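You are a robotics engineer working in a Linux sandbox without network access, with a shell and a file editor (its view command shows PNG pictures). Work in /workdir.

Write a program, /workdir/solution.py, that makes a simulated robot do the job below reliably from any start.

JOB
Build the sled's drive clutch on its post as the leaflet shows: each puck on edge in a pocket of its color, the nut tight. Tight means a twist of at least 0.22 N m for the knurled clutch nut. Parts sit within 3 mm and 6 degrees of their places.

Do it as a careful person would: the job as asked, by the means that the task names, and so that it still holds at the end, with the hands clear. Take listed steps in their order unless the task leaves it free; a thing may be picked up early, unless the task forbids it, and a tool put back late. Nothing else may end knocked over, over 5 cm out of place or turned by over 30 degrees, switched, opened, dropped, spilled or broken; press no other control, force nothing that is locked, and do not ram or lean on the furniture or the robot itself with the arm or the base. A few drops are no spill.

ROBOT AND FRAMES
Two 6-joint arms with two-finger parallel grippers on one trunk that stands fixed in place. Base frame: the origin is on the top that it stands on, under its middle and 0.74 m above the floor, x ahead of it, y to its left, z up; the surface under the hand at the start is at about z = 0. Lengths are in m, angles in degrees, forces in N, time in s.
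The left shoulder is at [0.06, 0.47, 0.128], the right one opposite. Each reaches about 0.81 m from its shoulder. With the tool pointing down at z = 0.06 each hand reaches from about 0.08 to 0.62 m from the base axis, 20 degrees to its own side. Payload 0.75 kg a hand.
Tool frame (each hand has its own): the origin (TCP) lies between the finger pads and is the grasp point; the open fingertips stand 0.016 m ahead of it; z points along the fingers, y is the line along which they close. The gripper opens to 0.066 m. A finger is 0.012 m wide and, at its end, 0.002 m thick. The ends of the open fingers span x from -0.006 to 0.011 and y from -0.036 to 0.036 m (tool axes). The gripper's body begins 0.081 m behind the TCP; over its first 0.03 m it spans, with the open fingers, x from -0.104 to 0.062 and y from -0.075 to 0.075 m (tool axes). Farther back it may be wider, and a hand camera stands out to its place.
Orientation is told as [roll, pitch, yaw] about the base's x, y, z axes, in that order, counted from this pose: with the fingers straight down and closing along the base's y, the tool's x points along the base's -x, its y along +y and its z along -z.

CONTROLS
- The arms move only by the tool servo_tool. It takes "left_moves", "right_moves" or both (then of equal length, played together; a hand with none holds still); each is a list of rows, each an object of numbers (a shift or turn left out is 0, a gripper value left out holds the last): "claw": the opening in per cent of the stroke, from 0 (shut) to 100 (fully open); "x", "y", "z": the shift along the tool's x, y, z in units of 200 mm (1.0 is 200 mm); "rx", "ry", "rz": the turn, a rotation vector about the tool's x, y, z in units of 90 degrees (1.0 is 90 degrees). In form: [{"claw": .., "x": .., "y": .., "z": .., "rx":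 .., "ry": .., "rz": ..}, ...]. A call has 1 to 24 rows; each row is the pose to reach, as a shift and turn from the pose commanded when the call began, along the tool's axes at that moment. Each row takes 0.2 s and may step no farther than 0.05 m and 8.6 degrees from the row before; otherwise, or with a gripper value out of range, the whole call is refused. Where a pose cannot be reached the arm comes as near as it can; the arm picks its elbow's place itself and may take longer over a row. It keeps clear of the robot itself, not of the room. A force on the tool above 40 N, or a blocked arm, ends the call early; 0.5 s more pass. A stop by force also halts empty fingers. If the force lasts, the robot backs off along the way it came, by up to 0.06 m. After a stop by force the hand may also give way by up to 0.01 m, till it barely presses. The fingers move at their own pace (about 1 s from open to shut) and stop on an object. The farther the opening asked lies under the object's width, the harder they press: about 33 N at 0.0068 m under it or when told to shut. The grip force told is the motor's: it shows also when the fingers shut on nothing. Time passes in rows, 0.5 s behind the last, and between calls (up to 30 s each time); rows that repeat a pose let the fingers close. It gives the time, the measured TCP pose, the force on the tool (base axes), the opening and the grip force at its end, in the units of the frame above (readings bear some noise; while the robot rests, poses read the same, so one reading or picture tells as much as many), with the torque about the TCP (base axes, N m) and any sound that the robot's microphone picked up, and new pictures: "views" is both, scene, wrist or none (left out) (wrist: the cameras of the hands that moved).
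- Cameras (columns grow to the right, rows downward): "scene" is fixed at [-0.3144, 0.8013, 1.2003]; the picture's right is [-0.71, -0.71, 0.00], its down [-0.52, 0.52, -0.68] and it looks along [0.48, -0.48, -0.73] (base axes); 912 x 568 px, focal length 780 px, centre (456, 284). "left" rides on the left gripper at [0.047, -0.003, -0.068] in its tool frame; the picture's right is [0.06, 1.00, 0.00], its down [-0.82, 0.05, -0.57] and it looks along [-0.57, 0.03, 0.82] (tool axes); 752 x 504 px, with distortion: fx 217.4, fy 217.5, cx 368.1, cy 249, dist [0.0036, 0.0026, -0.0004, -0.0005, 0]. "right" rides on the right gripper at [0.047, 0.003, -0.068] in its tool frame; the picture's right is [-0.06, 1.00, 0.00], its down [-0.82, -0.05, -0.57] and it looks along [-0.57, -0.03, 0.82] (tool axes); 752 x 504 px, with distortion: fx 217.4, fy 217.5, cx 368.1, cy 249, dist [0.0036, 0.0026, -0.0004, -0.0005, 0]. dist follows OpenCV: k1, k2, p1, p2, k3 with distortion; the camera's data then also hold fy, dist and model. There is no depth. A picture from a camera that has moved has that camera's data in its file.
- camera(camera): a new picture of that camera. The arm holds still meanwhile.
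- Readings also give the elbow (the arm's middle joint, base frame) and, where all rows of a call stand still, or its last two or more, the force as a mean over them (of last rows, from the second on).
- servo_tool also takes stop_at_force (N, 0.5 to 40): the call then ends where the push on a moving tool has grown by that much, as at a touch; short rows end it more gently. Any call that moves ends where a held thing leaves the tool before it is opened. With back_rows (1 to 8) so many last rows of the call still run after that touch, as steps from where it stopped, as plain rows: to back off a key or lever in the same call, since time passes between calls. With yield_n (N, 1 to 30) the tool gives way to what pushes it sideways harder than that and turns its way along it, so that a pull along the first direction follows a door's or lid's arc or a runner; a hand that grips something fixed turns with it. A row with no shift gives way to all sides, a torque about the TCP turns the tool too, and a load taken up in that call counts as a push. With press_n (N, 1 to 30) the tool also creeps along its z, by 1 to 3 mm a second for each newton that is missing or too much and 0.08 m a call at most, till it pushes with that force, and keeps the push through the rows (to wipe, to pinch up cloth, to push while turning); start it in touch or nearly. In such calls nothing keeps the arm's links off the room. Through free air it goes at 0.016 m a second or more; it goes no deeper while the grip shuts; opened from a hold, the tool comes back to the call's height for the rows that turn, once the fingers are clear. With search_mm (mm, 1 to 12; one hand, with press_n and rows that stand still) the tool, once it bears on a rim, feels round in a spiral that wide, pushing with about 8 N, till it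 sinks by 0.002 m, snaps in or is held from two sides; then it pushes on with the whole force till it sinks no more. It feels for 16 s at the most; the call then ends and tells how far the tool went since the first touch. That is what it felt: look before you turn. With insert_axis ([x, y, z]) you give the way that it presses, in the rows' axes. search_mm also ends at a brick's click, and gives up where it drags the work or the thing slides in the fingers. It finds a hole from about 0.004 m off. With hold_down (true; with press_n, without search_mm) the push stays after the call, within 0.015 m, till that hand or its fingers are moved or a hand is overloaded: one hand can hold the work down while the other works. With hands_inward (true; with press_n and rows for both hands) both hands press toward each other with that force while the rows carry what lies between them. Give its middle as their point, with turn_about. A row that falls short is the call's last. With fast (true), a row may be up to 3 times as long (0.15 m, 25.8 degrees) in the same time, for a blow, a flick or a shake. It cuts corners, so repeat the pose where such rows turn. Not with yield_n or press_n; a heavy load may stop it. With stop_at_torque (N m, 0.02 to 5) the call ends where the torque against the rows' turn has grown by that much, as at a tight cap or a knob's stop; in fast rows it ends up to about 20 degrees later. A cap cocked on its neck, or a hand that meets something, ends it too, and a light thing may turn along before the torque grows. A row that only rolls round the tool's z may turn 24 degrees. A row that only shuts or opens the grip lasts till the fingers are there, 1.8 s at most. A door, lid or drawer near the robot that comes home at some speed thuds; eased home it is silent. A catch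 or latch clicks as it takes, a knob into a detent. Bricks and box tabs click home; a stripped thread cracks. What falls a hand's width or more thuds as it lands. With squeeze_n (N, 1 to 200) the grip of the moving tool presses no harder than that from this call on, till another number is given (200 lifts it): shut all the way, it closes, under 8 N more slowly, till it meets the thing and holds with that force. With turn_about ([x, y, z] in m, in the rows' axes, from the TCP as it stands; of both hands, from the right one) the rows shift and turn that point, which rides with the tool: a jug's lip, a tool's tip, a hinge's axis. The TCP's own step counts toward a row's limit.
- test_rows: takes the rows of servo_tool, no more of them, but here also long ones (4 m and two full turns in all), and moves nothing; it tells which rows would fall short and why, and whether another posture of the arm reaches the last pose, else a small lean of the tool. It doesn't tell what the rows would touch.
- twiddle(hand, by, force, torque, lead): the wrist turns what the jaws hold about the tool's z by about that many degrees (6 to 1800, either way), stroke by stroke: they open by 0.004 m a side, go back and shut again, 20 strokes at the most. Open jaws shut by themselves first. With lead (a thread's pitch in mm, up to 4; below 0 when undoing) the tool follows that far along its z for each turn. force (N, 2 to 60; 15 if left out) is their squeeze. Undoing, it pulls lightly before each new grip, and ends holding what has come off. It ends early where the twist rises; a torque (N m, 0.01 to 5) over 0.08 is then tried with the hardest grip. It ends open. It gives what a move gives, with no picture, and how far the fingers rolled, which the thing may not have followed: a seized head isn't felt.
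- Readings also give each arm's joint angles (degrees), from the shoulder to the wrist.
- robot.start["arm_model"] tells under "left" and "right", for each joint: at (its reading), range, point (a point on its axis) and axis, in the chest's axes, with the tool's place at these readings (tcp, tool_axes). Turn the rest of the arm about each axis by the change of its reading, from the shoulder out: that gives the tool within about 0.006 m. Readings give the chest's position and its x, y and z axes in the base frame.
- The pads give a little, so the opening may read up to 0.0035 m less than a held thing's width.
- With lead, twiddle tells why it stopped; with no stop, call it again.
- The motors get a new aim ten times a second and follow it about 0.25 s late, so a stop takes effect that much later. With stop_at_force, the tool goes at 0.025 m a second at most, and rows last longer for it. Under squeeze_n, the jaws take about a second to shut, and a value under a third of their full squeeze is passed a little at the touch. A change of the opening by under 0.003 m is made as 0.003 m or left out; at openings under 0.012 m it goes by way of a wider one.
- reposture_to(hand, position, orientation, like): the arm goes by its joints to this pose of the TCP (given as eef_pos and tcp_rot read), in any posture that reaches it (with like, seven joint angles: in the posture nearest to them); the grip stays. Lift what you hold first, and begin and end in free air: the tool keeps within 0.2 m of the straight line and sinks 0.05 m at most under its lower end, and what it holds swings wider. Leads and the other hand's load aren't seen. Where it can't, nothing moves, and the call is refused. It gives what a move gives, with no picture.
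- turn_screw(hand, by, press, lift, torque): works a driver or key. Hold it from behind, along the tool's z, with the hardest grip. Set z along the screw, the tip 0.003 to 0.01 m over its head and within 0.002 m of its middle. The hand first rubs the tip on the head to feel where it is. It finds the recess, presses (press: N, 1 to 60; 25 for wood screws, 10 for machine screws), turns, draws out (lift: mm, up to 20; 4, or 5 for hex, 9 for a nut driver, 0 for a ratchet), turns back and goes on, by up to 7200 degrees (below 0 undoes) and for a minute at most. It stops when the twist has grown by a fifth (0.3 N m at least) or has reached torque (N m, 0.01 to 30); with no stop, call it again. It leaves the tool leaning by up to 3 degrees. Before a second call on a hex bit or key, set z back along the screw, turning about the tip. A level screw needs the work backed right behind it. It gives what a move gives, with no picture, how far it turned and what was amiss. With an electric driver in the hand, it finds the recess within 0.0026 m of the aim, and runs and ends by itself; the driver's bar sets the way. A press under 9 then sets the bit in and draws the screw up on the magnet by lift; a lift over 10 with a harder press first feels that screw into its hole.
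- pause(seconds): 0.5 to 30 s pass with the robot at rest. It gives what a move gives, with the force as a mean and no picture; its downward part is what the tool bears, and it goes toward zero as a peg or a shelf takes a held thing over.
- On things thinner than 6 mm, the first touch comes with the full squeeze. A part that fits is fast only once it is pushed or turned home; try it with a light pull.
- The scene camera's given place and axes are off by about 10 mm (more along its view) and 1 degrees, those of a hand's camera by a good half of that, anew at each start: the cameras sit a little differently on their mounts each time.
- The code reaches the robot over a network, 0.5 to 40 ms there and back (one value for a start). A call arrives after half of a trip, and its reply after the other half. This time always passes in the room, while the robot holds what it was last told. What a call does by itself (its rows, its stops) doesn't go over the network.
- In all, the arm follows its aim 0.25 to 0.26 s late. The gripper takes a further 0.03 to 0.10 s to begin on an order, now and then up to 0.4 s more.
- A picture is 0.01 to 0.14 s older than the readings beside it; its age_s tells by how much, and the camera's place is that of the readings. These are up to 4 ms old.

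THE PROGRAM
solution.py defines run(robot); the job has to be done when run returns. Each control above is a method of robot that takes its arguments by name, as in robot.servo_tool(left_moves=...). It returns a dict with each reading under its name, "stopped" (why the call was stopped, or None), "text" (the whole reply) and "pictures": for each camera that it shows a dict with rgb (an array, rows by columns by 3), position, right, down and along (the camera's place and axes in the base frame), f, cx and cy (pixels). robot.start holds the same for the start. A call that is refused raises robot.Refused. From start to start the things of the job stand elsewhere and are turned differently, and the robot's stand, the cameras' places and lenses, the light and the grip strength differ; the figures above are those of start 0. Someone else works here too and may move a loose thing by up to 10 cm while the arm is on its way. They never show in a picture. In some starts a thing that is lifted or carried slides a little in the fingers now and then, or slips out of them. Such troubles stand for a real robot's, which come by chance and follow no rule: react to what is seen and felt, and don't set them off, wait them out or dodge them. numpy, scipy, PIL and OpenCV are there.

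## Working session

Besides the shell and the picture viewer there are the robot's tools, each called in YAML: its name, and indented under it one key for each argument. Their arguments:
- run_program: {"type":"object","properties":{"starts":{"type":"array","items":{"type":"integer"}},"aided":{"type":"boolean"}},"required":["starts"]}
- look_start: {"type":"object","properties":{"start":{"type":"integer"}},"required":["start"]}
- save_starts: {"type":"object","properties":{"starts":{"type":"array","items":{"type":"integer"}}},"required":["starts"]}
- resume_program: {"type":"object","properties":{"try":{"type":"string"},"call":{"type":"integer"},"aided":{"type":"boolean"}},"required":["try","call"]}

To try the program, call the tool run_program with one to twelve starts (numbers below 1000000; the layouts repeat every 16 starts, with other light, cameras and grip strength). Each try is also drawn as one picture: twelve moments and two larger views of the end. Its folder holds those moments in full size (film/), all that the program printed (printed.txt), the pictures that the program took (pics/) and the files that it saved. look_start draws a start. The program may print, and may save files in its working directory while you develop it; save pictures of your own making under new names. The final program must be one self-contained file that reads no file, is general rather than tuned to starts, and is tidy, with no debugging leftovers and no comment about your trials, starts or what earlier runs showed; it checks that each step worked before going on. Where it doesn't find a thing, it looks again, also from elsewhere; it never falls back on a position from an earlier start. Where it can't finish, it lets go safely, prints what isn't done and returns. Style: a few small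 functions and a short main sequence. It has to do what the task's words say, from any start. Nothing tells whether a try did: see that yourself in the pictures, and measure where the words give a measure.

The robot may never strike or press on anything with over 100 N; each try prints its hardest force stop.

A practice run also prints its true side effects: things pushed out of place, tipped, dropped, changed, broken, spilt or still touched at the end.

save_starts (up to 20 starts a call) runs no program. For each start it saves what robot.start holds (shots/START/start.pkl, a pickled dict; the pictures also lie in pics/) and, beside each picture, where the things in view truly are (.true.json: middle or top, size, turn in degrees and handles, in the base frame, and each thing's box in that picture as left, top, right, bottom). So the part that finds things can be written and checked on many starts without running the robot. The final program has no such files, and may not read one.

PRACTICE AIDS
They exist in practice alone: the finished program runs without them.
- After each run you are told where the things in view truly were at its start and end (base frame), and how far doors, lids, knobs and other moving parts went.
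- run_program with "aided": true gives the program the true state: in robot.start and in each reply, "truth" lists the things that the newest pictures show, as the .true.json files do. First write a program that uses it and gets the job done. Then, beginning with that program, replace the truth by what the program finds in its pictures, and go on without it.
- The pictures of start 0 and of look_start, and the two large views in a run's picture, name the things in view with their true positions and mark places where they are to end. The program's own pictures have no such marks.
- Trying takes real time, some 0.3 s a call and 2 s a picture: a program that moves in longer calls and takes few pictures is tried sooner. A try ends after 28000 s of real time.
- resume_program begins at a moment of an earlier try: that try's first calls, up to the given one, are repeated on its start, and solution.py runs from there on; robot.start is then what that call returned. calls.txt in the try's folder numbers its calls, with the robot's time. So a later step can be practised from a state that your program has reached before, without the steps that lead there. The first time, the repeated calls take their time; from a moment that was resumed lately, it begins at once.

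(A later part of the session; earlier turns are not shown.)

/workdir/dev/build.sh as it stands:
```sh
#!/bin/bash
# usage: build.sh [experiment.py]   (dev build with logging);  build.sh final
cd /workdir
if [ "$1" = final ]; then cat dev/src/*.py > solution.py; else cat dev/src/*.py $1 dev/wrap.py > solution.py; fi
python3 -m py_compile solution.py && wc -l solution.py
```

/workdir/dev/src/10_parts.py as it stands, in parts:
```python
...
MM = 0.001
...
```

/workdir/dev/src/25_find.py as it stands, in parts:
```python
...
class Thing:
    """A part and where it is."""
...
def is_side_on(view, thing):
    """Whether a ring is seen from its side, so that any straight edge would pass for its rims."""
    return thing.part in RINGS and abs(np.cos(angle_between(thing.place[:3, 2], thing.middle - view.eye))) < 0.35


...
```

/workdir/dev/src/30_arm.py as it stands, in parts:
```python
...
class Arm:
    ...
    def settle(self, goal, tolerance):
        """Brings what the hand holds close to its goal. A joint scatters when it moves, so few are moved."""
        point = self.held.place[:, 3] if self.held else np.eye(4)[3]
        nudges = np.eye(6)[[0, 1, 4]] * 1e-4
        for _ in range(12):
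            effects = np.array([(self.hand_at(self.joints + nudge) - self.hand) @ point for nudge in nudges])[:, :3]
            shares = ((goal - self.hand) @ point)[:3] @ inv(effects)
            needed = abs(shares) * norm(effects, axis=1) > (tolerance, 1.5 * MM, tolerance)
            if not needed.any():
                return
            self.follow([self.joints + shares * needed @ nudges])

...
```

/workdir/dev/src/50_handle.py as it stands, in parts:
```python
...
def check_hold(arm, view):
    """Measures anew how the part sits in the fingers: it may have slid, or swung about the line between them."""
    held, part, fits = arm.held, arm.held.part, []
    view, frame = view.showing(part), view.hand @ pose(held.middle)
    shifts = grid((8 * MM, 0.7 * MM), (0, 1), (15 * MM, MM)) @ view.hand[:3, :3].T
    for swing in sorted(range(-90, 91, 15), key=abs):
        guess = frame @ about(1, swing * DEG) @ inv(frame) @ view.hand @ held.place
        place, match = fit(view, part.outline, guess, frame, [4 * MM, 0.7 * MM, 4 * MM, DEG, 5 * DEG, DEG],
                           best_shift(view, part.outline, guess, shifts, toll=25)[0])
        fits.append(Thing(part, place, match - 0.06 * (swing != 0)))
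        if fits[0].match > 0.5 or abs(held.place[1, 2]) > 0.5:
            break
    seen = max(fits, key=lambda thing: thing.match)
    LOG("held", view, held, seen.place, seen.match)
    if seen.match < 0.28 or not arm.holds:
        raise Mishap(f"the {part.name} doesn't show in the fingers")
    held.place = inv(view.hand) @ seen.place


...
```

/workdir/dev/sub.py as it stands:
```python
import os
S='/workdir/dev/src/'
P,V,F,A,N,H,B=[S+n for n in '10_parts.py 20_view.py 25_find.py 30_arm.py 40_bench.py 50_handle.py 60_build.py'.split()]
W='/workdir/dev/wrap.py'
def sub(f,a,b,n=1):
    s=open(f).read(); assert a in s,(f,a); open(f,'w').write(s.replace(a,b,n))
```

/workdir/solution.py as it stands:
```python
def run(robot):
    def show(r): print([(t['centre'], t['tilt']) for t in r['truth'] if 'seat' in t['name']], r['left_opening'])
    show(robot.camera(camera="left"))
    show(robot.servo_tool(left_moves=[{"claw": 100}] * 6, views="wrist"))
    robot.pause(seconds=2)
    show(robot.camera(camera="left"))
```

View /workdir/v/a.png

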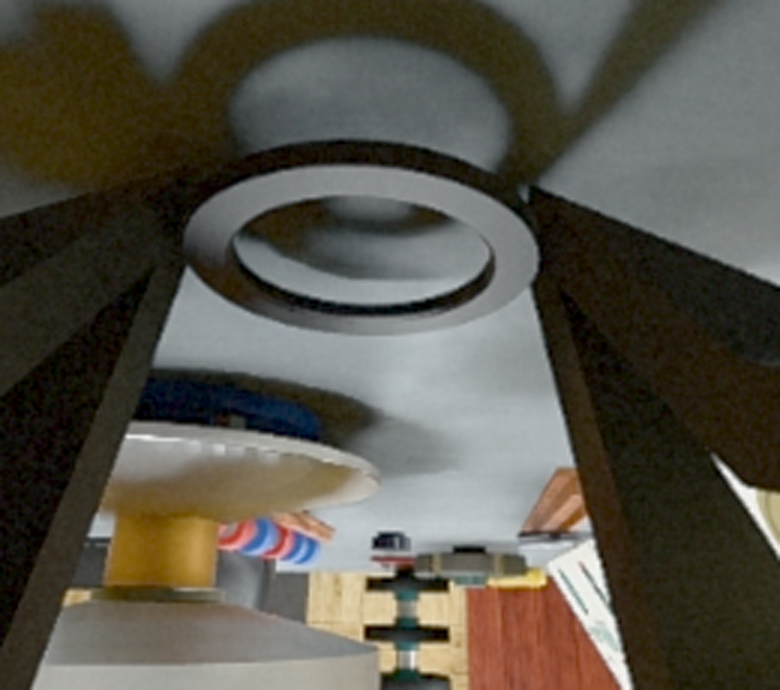

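```bash
cd /workdir/dev; python3 - <<'E'
from sub import *
sub(A,"> (tolerance, 1.5 * MM, tolerance)","> tolerance * np.array([1, 4, 1])")
sub(H,"        fits.append(Thing(part, place, match - 0.06 * (swing != 0)))\n","        fits.append(Thing(part, place, match))\n        fits[-1].match -= (swing != 0) * (0.06 + 0.1 * is_side_on(view, fits[-1]))\n")
E
./build.sh
```

```text
1628 solution.py
```

run_program:
  starts: [96,97,99,101,102,103,108,111]
  aided: true

```text
start 96: the program ran to its end; ended at 1552 s after 731 calls; force stops 0; side effects: none; picture: runs/032_start96/film.png
truly, at the start (base frame, m): bronze bushing middle [0.447, 0.05, 0.011], turned -55.0 degrees; white thrust washer middle [0.515, 0.045, 0.016], turned -90.0 degrees; sliding sheave middle [0.239, 0.357, 0.026], turned 67.0 degrees; black spring seat middle [0.515, -0.03, 0.016], turned -90.0 degrees; black spring seat middle [0.515, -0.105, 0.016], turned -90.0 degrees; yellow clutch spring middle [0.482, 0.141, 0.012], turned -32.0 degrees; red clutch puck middle [0.305, 0.045, 0.019], turned -180.0 degrees; blue clutch puck middle [0.305, -0.051, 0.019], turned -180.0 degrees; red clutch puck middle [0.305, -0.003, 0.019], turned -180.0 degrees; blue clutch puck middle [0.305, -0.147, 0.019], turned -180.0 degrees; red clutch puck middle [0.305, -0.099, 0.019], turned -180.0 degrees; blue clutch puck middle [0.305, -0.195, 0.019], turned -180.0 degrees; stepped steel collar middle [0.477, -0.285, 0.009], turned 59.0 degrees; clutch cover middle [0.521, 0.541, 0.008], turned 95.0 degrees; steel clutch washer middle [0.515, -0.175, 0.016], turned -90.0 degrees; knurled clutch nut middle [0.194, -0.069, 0.008], turned -102.0 degrees
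truly, at the end (base frame, m): sliding sheave middle [0.35, 0.18, 0.088], turned 39.0 degrees; clutch cover middle [0.35, 0.181, 0.124], turned 25.0 degrees; steel clutch washer middle [0.35, 0.181, 0.134], turned -131.0 degrees; knurled clutch nut middle [0.35, 0.18, 0.144], turned -127.0 degrees; wheel middle [0.35, -0.68, 0.17], turned -90.0 degrees; wheel middle [0.35, -0.68, 0.104], turned -90.0 degrees; cracked wheel middle [0.45, -0.42, 0.022], turned -90.0 degrees; wheel middle [0.35, -0.68, 0.038], turned -90.0 degrees
The clutch is built and its nut is tight.
cpu 65 calls 731 time 1552 checkpoint [16]

start 97: the program ran to its end; ended at 2452 s after 1014 calls; force stops 1, the hardest at 40 N; side effects: none; picture: runs/032_start97/film.png
truly, at the start (base frame, m): bronze bushing middle [0.141, 0.101, 0.011], turned -106.0 degrees; white thrust washer middle [0.465, -0.055, 0.016], turned -90.0 degrees; sliding sheave middle [0.205, 0.331, 0.026], turned 66.0 degrees; black spring seat middle [0.465, -0.13, 0.016], turned -90.0 degrees; black spring seat middle [0.463, -0.206, 0.016], turned -93.0 degrees; yellow clutch spring middle [0.378, 0.195, 0.012], turned 58.0 degrees; red clutch puck middle [0.255, -0.055, 0.019], turned -180.0 degrees; blue clutch puck middle [0.255, -0.151, 0.019], turned -180.0 degrees; red clutch puck middle [0.255, -0.103, 0.019], turned -180.0 degrees; blue clutch puck middle [0.255, -0.247, 0.019], turned -180.0 degrees; red clutch puck middle [0.255, -0.199, 0.019], turned -180.0 degrees; blue clutch puck middle [0.255, -0.295, 0.019], turned -180.0 degrees; stepped steel collar middle [0.159, -0.233, 0.009], turned 9.0 degrees; clutch cover middle [0.553, 0.423, 0.008], turned 63.0 degrees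; steel clutch washer middle [0.466, -0.28, 0.016], turned -90.0 degrees; knurled clutch nut middle [0.326, -0.017, 0.008], turned 42.0 degrees
truly, at the end (base frame, m): bronze bushing middle [0.299, 0.08, 0.047], turned -87.0 degrees; sliding sheave middle [0.3, 0.08, 0.088], turned 54.0 degrees; clutch cover middle [0.3, 0.079, 0.125], turned 7.0 degrees; steel clutch washer middle [0.3, 0.079, 0.135], turned 177.0 degrees; knurled clutch nut middle [0.326, -0.017, 0.008], turned 42.0 degrees; cracked wheel middle [0.4, -0.52, 0.022], turned -90.0 degrees; wheel middle [0.3, -0.78, 0.17], turned -90.0 degrees; wheel middle [0.3, -0.78, 0.104], turned -90.0 degrees; wheel middle [0.3, -0.78, 0.038], turned -90.0 degrees
Mishap: the right arm was stopped in row 7 (right hand): the held thing left the tool
Mishap: the clutch cover isn't where it was
Mishap: the left arm was stopped in row 12 (left hand): the force on the tool passed its limit at 40 N (the readings are from after the stop)
Mishap: the steel washer has caught on the post
Mishap: the steel washer has caught on the post
Mishap: the steel washer has caught on the post
Mishap: the clutch nut isn't where it was
Mishap: the clutch nut isn't between the fingers
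Mishap: the clutch nut isn't between the fingers
Mishap: the clutch nut isn't between the fingers
Mishap: no room to take the clutch nut
Mishap: no room to take the clutch nut
Mishap: no room to take the clutch nut
Mishap: no room to take the clutch nut
Mishap: no room to take the clutch nut
Mishap: no room to take the clutch nut
Mishap: no room to take the clutch nut
Mishap: no room to take the clutch nut
Stopped, because a step went wrong again and again. Not done: clutch nut, tightening the nut.
cpu 363 calls 1014 time 2452 checkpoint [15]

start 99: the program ran to its end; ended at 1639 s after 770 calls; force stops 0; side effects: none; picture: runs/032_start99/film.png
truly, at the start (base frame, m): bronze bushing middle [0.242, 0.234, 0.011], turned 4.0 degrees; white thrust washer middle [0.515, 0.045, 0.016], turned -90.0 degrees; sliding sheave middle [0.286, 0.399, 0.026], turned -128.0 degrees; black spring seat middle [0.515, -0.03, 0.016], turned -90.0 degrees; black spring seat middle [0.515, -0.105, 0.016], turned -90.0 degrees; yellow clutch spring middle [0.477, 0.192, 0.012], turned 85.0 degrees; red clutch puck middle [0.305, 0.045, 0.019], turned -180.0 degrees; blue clutch puck middle [0.305, -0.051, 0.019], turned -180.0 degrees; red clutch puck middle [0.305, -0.003, 0.019], turned -180.0 degrees; blue clutch puck middle [0.305, -0.147, 0.019], turned -180.0 degrees; red clutch puck middle [0.305, -0.099, 0.019], turned -180.0 degrees; blue clutch puck middle [0.305, -0.195, 0.019], turned -180.0 degrees; stepped steel collar middle [0.456, -0.275, 0.009], turned 68.0 degrees; clutch cover middle [0.602, 0.528, 0.008], turned 118.0 degrees; steel clutch washer middle [0.515, -0.175, 0.016], turned -90.0 degrees; knurled clutch nut middle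 [0.293, -0.286, 0.008], turned 61.0 degrees
truly, at the end (base frame, m): bronze bushing middle [0.35, 0.18, 0.047], turned 9.0 degrees; sliding sheave middle [0.35, 0.18, 0.088], turned -177.0 degrees; clutch cover middle [0.35, 0.18, 0.124], turned 43.0 degrees; steel clutch washer middle [0.35, 0.179, 0.134], turned -140.0 degrees; knurled clutch nut middle [0.35, 0.18, 0.144], turned 14.0 degrees; wheel middle [0.35, -0.68, 0.17], turned -90.0 degrees; axle spacer middle [0.35, -0.68, 0.137], turned -90.0 degrees; wheel middle [0.35, -0.68, 0.104], turned -90.0 degrees; cracked wheel middle [0.45, -0.42, 0.022], turned -90.0 degrees; wheel middle [0.35, -0.68, 0.038], turned -90.0 degrees
Mishap: the sliding sheave isn't where it was
The clutch is built and its nut is tight.
cpu 71 calls 770 time 1639 checkpoint [16]

start 101: the program ran to its end; ended at 1557 s after 761 calls; force stops 0; side effects: none; picture: runs/032_start101/film.png
truly, at the start (base frame, m): bronze bushing middle [0.155, 0.193, 0.011], turned -44.0 degrees; white thrust washer middle [0.465, 0.095, 0.016], turned -90.0 degrees; sliding sheave middle [0.358, 0.525, 0.026], turned -68.0 degrees; black spring seat middle [0.465, 0.02, 0.016], turned -90.0 degrees; black spring seat middle [0.462, -0.058, 0.016], turned -91.0 degrees; yellow clutch spring middle [0.439, 0.226, 0.012], turned 127.0 degrees; red clutch puck middle [0.255, 0.095, 0.019], turned -180.0 degrees; blue clutch puck middle [0.255, -0.001, 0.019], turned -180.0 degrees; red clutch puck middle [0.255, 0.047, 0.019], turned -180.0 degrees; blue clutch puck middle [0.255, -0.097, 0.019], turned -180.0 degrees; red clutch puck middle [0.255, -0.049, 0.019], turned -180.0 degrees; blue clutch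 puck middle [0.255, -0.145, 0.019], turned -180.0 degrees; stepped steel collar middle [0.152, 0.098, 0.009], turned -87.0 degrees; clutch cover middle [0.56, 0.556, 0.008], turned -96.0 degrees; steel clutch washer middle [0.465, -0.125, 0.016], turned -90.0 degrees; knurled clutch nut middle [0.263, -0.219, 0.008], turned 129.0 degrees
truly, at the end (base frame, m): sliding sheave middle [0.3, 0.23, 0.088], turned -129.0 degrees; clutch cover middle [0.3, 0.229, 0.124], turned -158.0 degrees; steel clutch washer middle [0.3, 0.229, 0.134], turned -142.0 degrees; knurled clutch nut middle [0.3, 0.23, 0.144], turned -8.0 degrees; wheel middle [0.3, -0.63, 0.17], turned -90.0 degrees; wheel middle [0.3, -0.63, 0.104], turned -90.0 degrees; cracked wheel middle [0.4, -0.37, 0.022], turned -90.0 degrees; wheel middle [0.3, -0.63, 0.038], turned -90.0 degrees; axle leaflet middle [0.614, -0.46, 0.133], turned -90.0 degrees
Mishap: the black spring seat has caught on the post
The clutch is built and its nut is tight.
cpu 72 calls 761 time 1557 checkpoint [16]

start 102: the program ran to its end; ended at 1616 s after 759 calls; force stops 0; side effects: none; picture: runs/032_start102/film.png
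truly, at the start (base frame, m): bronze bushing middle [0.332, 0.082, 0.011], turned -25.0 degrees; white thrust washer middle [0.415, 0.045, 0.016], turned -90.0 degrees; sliding sheave middle [0.236, 0.598, 0.026], turned -6.0 degrees; black spring seat middle [0.416, -0.023, 0.016], turned -97.0 degrees; black spring seat middle [0.415, -0.105, 0.016], turned -90.0 degrees; yellow clutch spring middle [0.28, 0.33, 0.012], turned -175.0 degrees; red clutch puck middle [0.205, 0.045, 0.019], turned -180.0 degrees; blue clutch puck middle [0.205, -0.051, 0.019], turned -180.0 degrees; red clutch puck middle [0.205, -0.003, 0.019], turned -180.0 degrees; blue clutch puck middle [0.205, -0.147, 0.019], turned -180.0 degrees; red clutch puck middle [0.205, -0.099, 0.019], turned -180.0 degrees; blue clutch puck middle [0.205, -0.195, 0.019], turned -180.0 degrees; stepped steel collar middle [0.371, 0.222, 0.009], turned 70.0 degrees; clutch cover middle [0.465, 0.565, 0.008], turned 36.0 degrees; steel clutch washer middle [0.415, -0.175, 0.016], turned -90.0 degrees; knurled clutch nut middle [0.282, -0.235, 0.008], turned -51.0 degrees
truly, at the end (base frame, m): sliding sheave middle [0.249, 0.18, 0.088], turned -113.0 degrees; clutch cover middle [0.25, 0.18, 0.124], turned -54.0 degrees; steel clutch washer middle [0.25, 0.179, 0.134], turned -162.0 degrees; knurled clutch nut middle [0.25, 0.18, 0.144], turned 169.0 degrees; wheel middle [0.25, -0.68, 0.17], turned -90.0 degrees; cracked wheel middle [0.35, -0.42, 0.022], turned -90.0 degrees; wheel middle [0.25, -0.68, 0.104], turned -90.0 degrees; wheel middle [0.25, -0.68, 0.038], turned -90.0 degrees; axle leaflet middle [0.564, -0.51, 0.133], turned -90.0 degrees
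Mishap: the black spring seat has caught on the post
Mishap: the left arm was stopped in row 7 (left hand): the held thing left the tool
The clutch is built and its nut is tight.
cpu 84 calls 759 time 1616 checkpoint [16]

start 103: the program ran to its end; ended at 1486 s after 708 calls; force stops 0; side effects: none; picture: runs/032_start103/film.png
truly, at the start (base frame, m): bronze bushing middle [0.318, 0.037, 0.011], turned -83.0 degrees; white thrust washer middle [0.465, 0.095, 0.016], turned -90.0 degrees; sliding sheave middle [0.243, 0.555, 0.026], turned -27.0 degrees; black spring seat middle [0.465, 0.02, 0.016], turned -90.0 degrees; black spring seat middle [0.468, -0.056, 0.016], turned -86.0 degrees; yellow clutch spring middle [0.236, 0.4, 0.012], turned -103.0 degrees; red clutch puck middle [0.255, 0.095, 0.019], turned -180.0 degrees; blue clutch puck middle [0.255, -0.001, 0.019], turned -180.0 degrees; red clutch puck middle [0.255, 0.047, 0.019], turned -180.0 degrees; blue clutch puck middle [0.255, -0.097, 0.019], turned -180.0 degrees; red clutch puck middle [0.255, -0.049, 0.019], turned -180.0 degrees; blue clutch puck middle [0.255, -0.145, 0.019], turned -180.0 degrees; stepped steel collar middle [0.264, -0.236, 0.009], turned 175.0 degrees; clutch cover middle [0.451, 0.571, 0.008], turned -84.0 degrees; steel clutch washer middle [0.465, -0.125, 0.016], turned -90.0 degrees; knurled clutch nut middle [0.33, -0.038, 0.008], turned -118.0 degrees
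truly, at the end (base frame, m): sliding sheave middle [0.301, 0.23, 0.088], turned -99.0 degrees; clutch cover middle [0.3, 0.23, 0.124], turned -157.0 degrees; steel clutch washer middle [0.3, 0.23, 0.134], turned -124.0 degrees; knurled clutch nut middle [0.3, 0.23, 0.144], turned 122.0 degrees; wheel middle [0.3, -0.63, 0.17], turned -90.0 degrees; wheel middle [0.3, -0.63, 0.104], turned -90.0 degrees; cracked wheel middle [0.4, -0.37, 0.022], turned -90.0 degrees; wheel middle [0.3, -0.63, 0.038], turned -90.0 degrees; axle leaflet middle [0.614, -0.46, 0.133], turned -90.0 degrees
The clutch is built and its nut is tight.
cpu 63 calls 708 time 1486 checkpoint [16]

start 108: the program ran to its end; ended at 2155 s after 987 calls; force stops 0; side effects: none; picture: runs/032_start108/film.png
truly, at the start (base frame, m): bronze bushing middle [0.398, 0.18, 0.011], turned 49.0 degrees; white thrust washer middle [0.515, -0.055, 0.016], turned -90.0 degrees; sliding sheave middle [0.243, 0.301, 0.026], turned -68.0 degrees; black spring seat middle [0.515, -0.13, 0.016], turned -90.0 degrees; black spring seat middle [0.515, -0.205, 0.016], turned -90.0 degrees; yellow clutch spring middle [0.5, 0.143, 0.012], turned -11.0 degrees; red clutch puck middle [0.305, -0.055, 0.019], turned -180.0 degrees; blue clutch puck middle [0.305, -0.151, 0.019], turned -180.0 degrees; red clutch puck middle [0.305, -0.103, 0.019], turned -180.0 degrees; blue clutch puck middle [0.305, -0.247, 0.019], turned -180.0 degrees; red clutch puck middle [0.305, -0.199, 0.019], turned -180.0 degrees; blue clutch puck middle [0.305, -0.295, 0.019], turned -180.0 degrees; stepped steel collar middle [0.679, -0.329, 0.009], turned -5.0 degrees; clutch cover middle [0.584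, 0.467, 0.008], turned -146.0 degrees; steel clutch washer middle [0.515, -0.275, 0.016], turned -90.0 degrees; knurled clutch nut middle [0.445, -0.035, 0.008], turned -87.0 degrees
truly, at the end (base frame, m): bronze bushing middle [0.35, 0.08, 0.047], turned 71.0 degrees; sliding sheave middle [0.349, 0.08, 0.088], turned -112.0 degrees; clutch cover middle [0.35, 0.08, 0.124], turned 124.0 degrees; steel clutch washer middle [0.35, 0.079, 0.134], turned 173.0 degrees; knurled clutch nut middle [0.35, 0.08, 0.144], turned 160.0 degrees; cracked wheel middle [0.45, -0.52, 0.022], turned -90.0 degrees; wheel middle [0.35, -0.78, 0.17], turned -90.0 degrees; axle spacer middle [0.35, -0.78, 0.137], turned -90.0 degrees; wheel middle [0.35, -0.78, 0.104], turned -90.0 degrees; axle spacer middle [0.35, -0.78, 0.071], turned -90.0 degrees
Mishap: the white thrust washer has caught on the post
Mishap: the black spring seat has caught on the post
The clutch is built and its nut is tight.
cpu 84 calls 987 time 2155 checkpoint [16]

start 111: the program ran to its end; ended at 1552 s after 713 calls; force stops 0; side effects: none; picture: runs/032_start111/film.png
truly, at the start (base frame, m): bronze bushing middle [0.402, 0.093, 0.011], turned -67.0 degrees; white thrust washer middle [0.515, 0.045, 0.016], turned -90.0 degrees; sliding sheave middle [0.256, 0.43, 0.026], turned -85.0 degrees; black spring seat middle [0.515, -0.03, 0.016], turned -90.0 degrees; black spring seat middle [0.515, -0.105, 0.016], turned -90.0 degrees; yellow clutch spring middle [0.511, 0.16, 0.012], turned 26.0 degrees; red clutch puck middle [0.305, 0.045, 0.019], turned -180.0 degrees; blue clutch puck middle [0.305, -0.051, 0.019], turned -180.0 degrees; red clutch puck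 middle [0.305, -0.003, 0.019], turned -180.0 degrees; blue clutch puck middle [0.305, -0.147, 0.019], turned -180.0 degrees; red clutch puck middle [0.305, -0.099, 0.019], turned -180.0 degrees; blue clutch puck middle [0.305, -0.195, 0.019], turned -180.0 degrees; stepped steel collar middle [0.391, -0.005, 0.009], turned 54.0 degrees; clutch cover middle [0.595, 0.542, 0.008], turned -148.0 degrees; steel clutch washer middle [0.515, -0.175, 0.016], turned -90.0 degrees; knurled clutch nut middle [0.223, -0.013, 0.008], turned -136.0 degrees
truly, at the end (base frame, m): bronze bushing middle [0.35, 0.18, 0.047], turned -65.0 degrees; sliding sheave middle [0.35, 0.18, 0.088], turned -127.0 degrees; clutch cover middle [0.35, 0.18, 0.124], turned 150.0 degrees; steel clutch washer middle [0.35, 0.181, 0.134], turned -134.0 degrees; knurled clutch nut middle [0.35, 0.18, 0.144], turned 89.0 degrees; wheel middle [0.35, -0.68, 0.17], turned -90.0 degrees; axle spacer middle [0.35, -0.68, 0.137], turned -90.0 degrees; wheel middle [0.35, -0.68, 0.104], turned -90.0 degrees; cracked wheel middle [0.45, -0.42, 0.022], turned -90.0 degrees; axle spacer middle [0.35, -0.68, 0.071], turned -90.0 degrees; wheel middle [0.35, -0.68, 0.038], turned -90.0 degrees
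Mishap: the white thrust washer isn't where it was
The clutch is built and its nut is tight.
cpu 74 calls 713 time 1552 checkpoint [16]
```

```bash
cd /workdir; cp solution.py dev/sol_032.py; awk '/===== 12 /,0' runs/032_start97/dev.txt | cut -c1-200 | head -150
```

```text
  checkpoint ===== 12 call 570 t 1343
  seen #105 stepped collar [ 141.8 -238.4   -0.1] tilt 0 m0.74 TRUE [ 159 -233] z0 tilt0
  seen #106 stepped collar [ 164.6 -237.3    4. ] tilt 0 m0.60 TRUE [ 159 -233] z0 tilt0
  seen #107 stepped collar [ 163.8 -236.8    4.5] tilt 0 m0.56 TRUE [ 159 -233] z0 tilt0
  gripped right [0.9 0.1 8.9] open 32.6 tipz 13.4 lean 0 F22
   !! 584 servo_tool stopped in row 7 (right hand): the held thing left the tool; the commanded pose is now the measured one []
  MISHAP 584 the right arm was stopped in row 7 (right hand): the held thing left the tool
  found #108 stepped collar [ 156.5 -243.1   10.4] tilt 159 m0.65 TRUE [ 157 -232] z0 tilt0
  seen #109 stepped collar [ 161.1 -231.6    8.7] tilt 2 m0.52 TRUE [ 157 -232] z0 tilt0
  seen #110 stepped collar [ 162.3 -236.4    4.3] tilt 1 m0.55 TRUE [ 157 -232] z0 tilt0
  gripped right [0.6 0.1 9.7] open 32.6 tipz 14.0 lean 0 F23
  aside right [120. -25.  10.] got [119.7 -23.6  13. ] [-0.3 -0.5 -0.9]
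  seen #111 stepped collar [103.3 -23.    0.2] tilt 0 m0.67 TRUE [117 -18] z0 tilt0
  seen #112 stepped collar [103.7 -23.   -0.3] tilt 0 m0.59 TRUE [117 -18] z0 tilt0
  gripped left [ 0.  -0.  10.2] open 32.6 tipz 9.9 lean 0 F22
  held #113 shift [-0.2  0.3  0.1] turn [-0.7 -0.1 -0. ] m0.68 open 32.6
  stack #113 [287.1  71.9   0.4] tilt [ 0.  -0.3] yaw 23.4 m0.65
  sighted [ 15.  -25.8] z170.0 tilt [-0.5 -0.2] TRUE [ 15. -25.] z169 tilt1
  held #114 shift [-0.2 -0.   0.3] turn [ 0.2 -0.2  0. ] m0.65 open 32.6
  stack #114 [287.2  71.5   0.2] tilt [-0.  0.] yaw 23.3 m0.65
  sighted [-0.3  0.5] z139.4 tilt [0.3 0.4] TRUE [-0.  0.] z138 tilt1
  settled [0.2 0. ] z138.7 tilt [0.2 0.4] call 629
  through [0.7 0.4] z121.3 tilt [ 0.4 -1.9] TRUE [1. 0.] z119 tilt3
  held #115 shift [ 0.1 -0.  -0. ] turn [0.1 0.1 0. ] m0.61 open 32.6
  low [0.7 0.3] z113.2 tilt [-0.1  0.4] call 632
  stack #116 [287.1  71.7   0.6] tilt [ 0.1 -0.2] yaw 23.2 m0.60
  seated #116 stepped collar [ 0.8 -0.9 -0.4] a1 m0.68 TRUE [300  80] z113 tilt0
  checkpoint ===== 13 call 637 t 1518
  seen #117 clutch cover [574.2 403.8  19.4] tilt 15 m0.11 TRUE [635 419] z0 tilt0
  MISHAP 640 the clutch cover isn't where it was
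  found #118 clutch cover [629.2 405.6  11.1] tilt 0 m0.61 TRUE [635 419] z0 tilt0
  seen #119 clutch cover [630.2 407.7   4.3] tilt 0 m0.67 TRUE [635 419] z0 tilt0
  gripped left [ 1.  -0.   8.8] open 51.7 tipz 13.2 lean 10 F22
   !! 653 servo_tool stopped in row 12 (left hand): the force on the tool passed its limit at 40 N (the readings are from after the []
  MISHAP 653 the left arm was stopped in row 12 (left hand): the force on the tool passed its limit at 40 N (the readings are from after the stop)
  held #120 shift [ 0.8  0.1 -0.3] turn [ 0.1 -0.1 -0. ] m0.58 open 51.7
  aside left [375.  275.    9.2] got [377.  274.    9.6] [-1.3  0.8 -4.2]
  seen #121 clutch cover [376.6 273.7   0.8] tilt 0 m0.68 TRUE [384 283] z0 tilt0
  gripped left [0.9 0.  6.5] open 51.7 tipz 7.3 lean 0 F23
  held #122 shift [ 0.2  0.2 -0.7] turn [0.1 0.1 0. ] m0.59 open 51.7
  sighted [ 15.4 -26.1] z169.8 tilt [ 0.4 -0.3] TRUE [ 16. -26.] z169 tilt1
  held #123 shift [ 0.  -0.1  0. ] turn [-0.1 -0.  -0. ] m0.59 open 51.7
  sighted [-0.3  0. ] z137.8 tilt [-0.2 -0.1] TRUE [-1.  0.] z138 tilt0
  settled [-0.3  0. ] z137.8 tilt [-0.2 -0.1] call 681
  through [ 0.3 -0.3] z123.4 tilt [ 0.  -1.9] TRUE [-0.  0.] z120 tilt2
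  held #124 shift [ 0.1 -0.   0.1] turn [-0.  -0.1  0. ] m0.55 open 51.7
  low [ 0.4 -1. ] z116.6 tilt [-0.   0.4] call 684
  stack #125 [287.   70.9   0.5] tilt [0.1 0.7] yaw 23.2 m0.58
  seated #125 clutch cover [-0.  -0.6  0.1] a0 m0.69 TRUE [300  79] z116 tilt0
  checkpoint ===== 14 call 689 t 1620
  seen #126 steel washer [ 470.1 -276.4   17.2] tilt 1 m0.66 TRUE [ 466 -280] z14 tilt0
  gripped right [ 0.8  0.1 -3. ] open 42.8 tipz 14.2 lean 0 F22
  aside right [120.   5.   0.] got [119.6   6.1   6.8] [ 0.  -3.2 -1.4]
  seen #127 steel washer [102.9   7.6  -1.9] tilt 1 m0.66 TRUE [118  14] z0 tilt0
  seen #128 steel washer [105.7   7.9  -1.6] tilt 0 m0.74 TRUE [118  14] z0 tilt0
  gripped left [ 0.7 -0.   1.4] open 42.8 tipz -0.2 lean 0 F22
  held #129 shift [ 0.7  0.3 -0.7] turn [ 0.4 -1.9  0. ] m0.69 open 42.8
  stack #129 [287.7  72.1   1.1] tilt [ 0.4 -0. ] yaw 23.2 m0.53
  sighted [ 14.2 -25.9] z170.6 tilt [0.1 1.7] TRUE [ 15. -26.] z170 tilt1
  held #130 shift [ 0.  -0.1 -0.1] turn [-0.1  0.7 -0. ] m0.68 open 42.8
  stack #130 [287.2  70.7   0.6] tilt [0.1 0.1] yaw 23.2 m0.61
  sighted [-0.3  0.6] z158.8 tilt [ 0.1 -0.7] TRUE [-0.  0.] z157 tilt3
  settled [ 0.2 -0.3] z159.6 tilt [ 0.2 -0.4] call 731
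  through [0.6 0.1] z148.3 tilt [ 0.3 -2. ] TRUE [-0. -1.] z140 tilt16
  held #131 shift [ 0.7  0.1 -0.6] turn [-0.9 13.2  0.1] m0.54 open 42.8
  MISHAP 733 the steel washer has caught on the post
  held #132 shift [ 0.2 -0.3 -0.4] turn [-0.5  0.5  0.1] m0.58 open 42.8
  aside left [345. 230.   1.] got [346.6 228.2   2.7] [ 1.3 -0.5 -0.8]
  seen #133 steel washer [346.7 231.3   0.4] tilt 1 m0.67 TRUE [355 238] z0 tilt0
  gripped left [0.3 0.  0.9] open 42.8 tipz 1.3 lean 1 F22
  held #134 shift [ 1.   0.3 -0.7] turn [ 0.6 -0.6  0. ] m0.64 open 42.8
  stack #134 [287.4  71.7   0.9] tilt [0.4 0. ] yaw 23.2 m0.52
  sighted [ 13.7 -26.4] z172.1 tilt [0.5 0.6] TRUE [ 14. -26.] z172 tilt1
  held #135 shift [-0.1 -0.1  0.4] turn [ 0.  -0.9  0. ] m0.64 open 42.8
  stack #135 [286.9  70.8   0.9] tilt [ 0. -0.] yaw 23.2 m0.58
  sighted [-0.2  0.1] z160.0 tilt [-0.2  1.2] TRUE [-0. -1.] z160 tilt1
  settled [-0.4 -0.2] z159.5 tilt [0.1 1.1] call 769
  through [0.8 0.1] z147.9 tilt [ 0.2 -0.6] TRUE [-0. -1.] z140 tilt17
  held #136 shift [ 0.5  0.  -0.4] turn [-0.8 15.1  0.1] m0.53 open 42.8
  MISHAP 771 the steel washer has caught on the post
  held #137 shift [ 0.4 -0.2 -0.7] turn [-0.5  0.8  0.1] m0.59 open 42.8
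  aside left [135.  110.    1.1] got [135.2 110.1   0.6] [-0.3  2.2 -0.7]
  seen #138 steel washer [131.5 107.6  -2.4] tilt 0 m0.71 TRUE [145 113] z0 tilt0
  gripped left [-0.2 -0.   1.8] open 42.5 tipz -0.6 lean 0 F23
  held #139 shift [ 1.   0.2 -1.1] turn [ 0.4 -1.2  0. ] m0.64 open 42.5
  stack #139 [287.5  71.6   1. ] tilt [0.2 0.4] yaw 23.2 m0.52
  sighted [ 13.4 -25.8] z172.0 tilt [0.3 1.2] TRUE [ 14. -26.] z172 tilt1
  held #140 shift [-0.  -0.1  0.1] turn [0.1 0.3 0. ] m0.66 open 42.5
  stack #140 [287.1  70.5   0.8] tilt [ 0. -0.] yaw 23.2 m0.60
  sighted [0.1 0.9] z159.3 tilt [ 0.3 -0.1] TRUE [-0.  0.] z158 tilt2
  settled [-0.1  0.4] z158.3 tilt [ 0.7 -0.7] call 813
  through [0.9 0. ] z147.8 tilt [ 0.9 -2.1] TRUE [-0. -1.] z136 tilt24
  held #141 shift [ 1.1  0.2 -0.3] turn [-0.6 18.   0.1] m0.39 open 42.5
  MISHAP 815 the steel washer has caught on the post
  held #142 shift [ 0.1 -0.3 -0.9] turn [-1.2  3.   0.4] m0.55 open 42.5
  aside left [135.  110.    1.6] got [136.  107.6   1.4] [ 0.   2.3 -1. ]
  seen #143 steel washer [132.4 108.   -1.9] tilt 0 m0.71 TRUE [146 114] z0 tilt0
  gripped left [-0.8 -0.   1.3] open 42.2 tipz -0.5 lean 1 F22
  held #144 shift [ 0.8  0.3 -1.1] turn [ 0.6 -0.8  0. ] m0.66 open 42.2
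  stack #144 [287.5  71.6   0.8] tilt [0.3 0.2] yaw 23.2 m0.54
  sighted [ 14.3 -26.8] z169.4 tilt [0.5 0.4] TRUE [ 15. -27.] z169 tilt1
  held #145 shift [-0.  -0.1  0.3] turn [ 0.  -0.4 -0. ] m0.66 open 42.2
  stack #145 [287.2  70.6   1. ] tilt [ 0. -0.] yaw 23.2 m0.61
  sighted [0.2 0.3] z161.0 tilt [-0.3  0.6] TRUE [-0. -1.] z161 tilt1
  settled [-0.5 -0. ] z159.9 tilt [0.2 0.5] call 852
  through [0.8 0.2] z143.9 tilt [ 0.3 -1.5] TRUE [-0. -1.] z142 tilt4
  held #146 shift [ 0.1 -0.2 -0.5] turn [-0.7  1.1 -0. ] m0.61 open 42.2
  low [0.6 0.4] z132.8 tilt [0.1 0. ] call 855
  stack #147 [286.8  70.5   0.9] tilt [ 0.3 -0.1] yaw 23.2 m0.57
  seated #147 steel washer [ 0.7 -0.4 -1.1] a1 m0.69 TRUE [300  79] z133 tilt0
  checkpoint ===== 15 call 860 t 1945
  seen #148 clutch nut [326.  -15.9   0.6] tilt 1 m0.52 TRUE [326 -17] z0 tilt0
  MISHAP 865 the clutch nut isn't where it was
  stack #149 [287.2  70.5   0.9] tilt [ 0.1 -0.2] yaw 23.2 m0.52
  seated #149 clutch nut [-1.1  1.4  0.8] a2 m0.10 TRUE [326 -17] z0 tilt0
  stack #150 [287.6  71.2   0.7] tilt [-0.1 -0.1] yaw 23.2 m0.50
  seated #150 clutch nut [-0.7 -0.4  0.6] a1 m0.12 TRUE [326 -17] z0 tilt0
  stack #151 [286.4  70.3   0.7] tilt [ 0.1 -0.3] yaw 23.2 m0.49
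  seated #151 clutch nut [-0.1  1.6 -0.1] a1 m0.08 TRUE [326 -17] z0 tilt0
  caught #153 [283.7  74.8 146.5] tilt 1 m0.66 merit 0.66
  caught #153 [346.   17.5 131.9] tilt 38 m0.28 merit 0.28
  found #153 clutch nut [283.7  74.8 146.5] tilt 1 m0.66 TRUE [326 -17] z0 tilt0
  seen #154 clutch nut [284.   74.2 135.8] tilt 3 m0.70 TRUE [326 -17] z0 tilt0
  MISHAP 892 the clutch nut isn't between the fingers
  stack #155 [286.9  70.3   0.9] tilt [ 0.1 -0.2] yaw 23.2 m0.52
  seated #155 clutch nut [-0.8  1.1  0.4] a1 m0.07 TRUE [326 -17] z0 tilt0
  stack #156 [287.7  71.3   0.6] tilt [-0.1 -0. ] yaw 23.2 m0.51
  seated #156 clutch nut [-0.3 -0.6  0.1] a0 m0.10 TRUE [326 -17] z0 tilt0
  stack #157 [286.3  70.3   0.5] tilt [ 0.  -0.2] yaw 23.2 m0.51
  seated #157 clutch nut [ 0.2  1.5 -0.1] a1 m0.09 TRUE [326 -17] z0 tilt0
  caught #159 [283.8  74.8 146.8] tilt 1 m0.66 merit 0.66
  caught #159 [344.3  18.9 135. ] tilt 39 m0.28 merit 0.28
  found #159 clutch nut [283.8  74.8 146.8] tilt 1 m0.66 TRUE [326 -17] z0 tilt0
  seen #160 clutch nut [283.6  74.7 136.2] tilt 2 m0.66 TRUE [326 -17] z0 tilt0
  MISHAP 912 the clutch nut isn't between the fingers
  stack #161 [287.1  70.5   0.8] tilt [ 0.1 -0.2] yaw 23.2 m0.52
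  seated #161 clutch nut [-0.   0.4 -1. ] a1 m0.06 TRUE [326 -17] z0 tilt0
  stack #162 [287.7  71.1   0.4] tilt [-0. -0.] yaw 23.2 m0.51
  seated #162 clutch nut [-0.6 -0.5  0.4] a1 m0.10 TRUE [326 -17] z0 tilt0
  stack #163 [286.1  70.2   0.6] tilt [ 0.1 -0.2] yaw 23.2 m0.49
  seated #163 clutch nut [ 0.8  1.5 -0.2] a0 m0.09 TRUE [326 -17] z0 tilt0
  caught #165 [283.9  74.6 146.4] tilt 2 m0.66 merit 0.66
  caught #165 [344.4  17.9 134.5] tilt 40 m0.28 merit 0.28
  found #165 clutch nut [283.9  74.6 146.4] tilt 2 m0.66 TRUE [326 -17] z0 tilt0
  seen #166 clutch nut [284.1  74.3 135.6] tilt 3 m0.72 TRUE [326 -17] z0 tilt0
  MISHAP 932 the clutch nut isn't between the fingers
  stack #167 [287.   70.4   0.9] tilt [ 0.1 -0.2] yaw 23.2 m0.52
  seated #167 clutch nut [-0.9  0.9  0.3] a1 m0.08 TRUE [326 -17] z0 tilt0
  stack #168 [287.8  71.1   0.8] tilt [-0.  0.] yaw 23.2 m0.49
  seated #168 clutch nut [-1.1 -0.2  0.9] a1 m0.10 TRUE [326 -17] z0 tilt0
```

```bash
cd /workdir; wc -l dev/src/*.py; cat dev/build.sh; cat dev/sub.py
```

```text
  171 dev/src/10_parts.py
  181 dev/src/20_view.py
  205 dev/src/25_find.py
  243 dev/src/30_arm.py
  230 dev/src/40_bench.py
  217 dev/src/50_handle.py
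  280 dev/src/60_build.py
 1527 total
#!/bin/bash
# usage: build.sh [experiment.py]   (dev build with logging);  build.sh final
cd /workdir
if [ "$1" = final ]; then cat dev/src/*.py > solution.py; else cat dev/src/*.py $1 dev/wrap.py > solution.py; fi
python3 -m py_compile solution.py && wc -l solution.py
import os
S='/workdir/dev/src/'
P,V,F,A,N,H,B=[S+n for n in '10_parts.py 20_view.py 25_find.py 30_arm.py 40_bench.py 50_handle.py 60_build.py'.split()]
W='/workdir/dev/wrap.py'
def sub(f,a,b,n=1):
    s=open(f).read(); assert a in s,(f,a); open(f,'w').write(s.replace(a,b,n))
```

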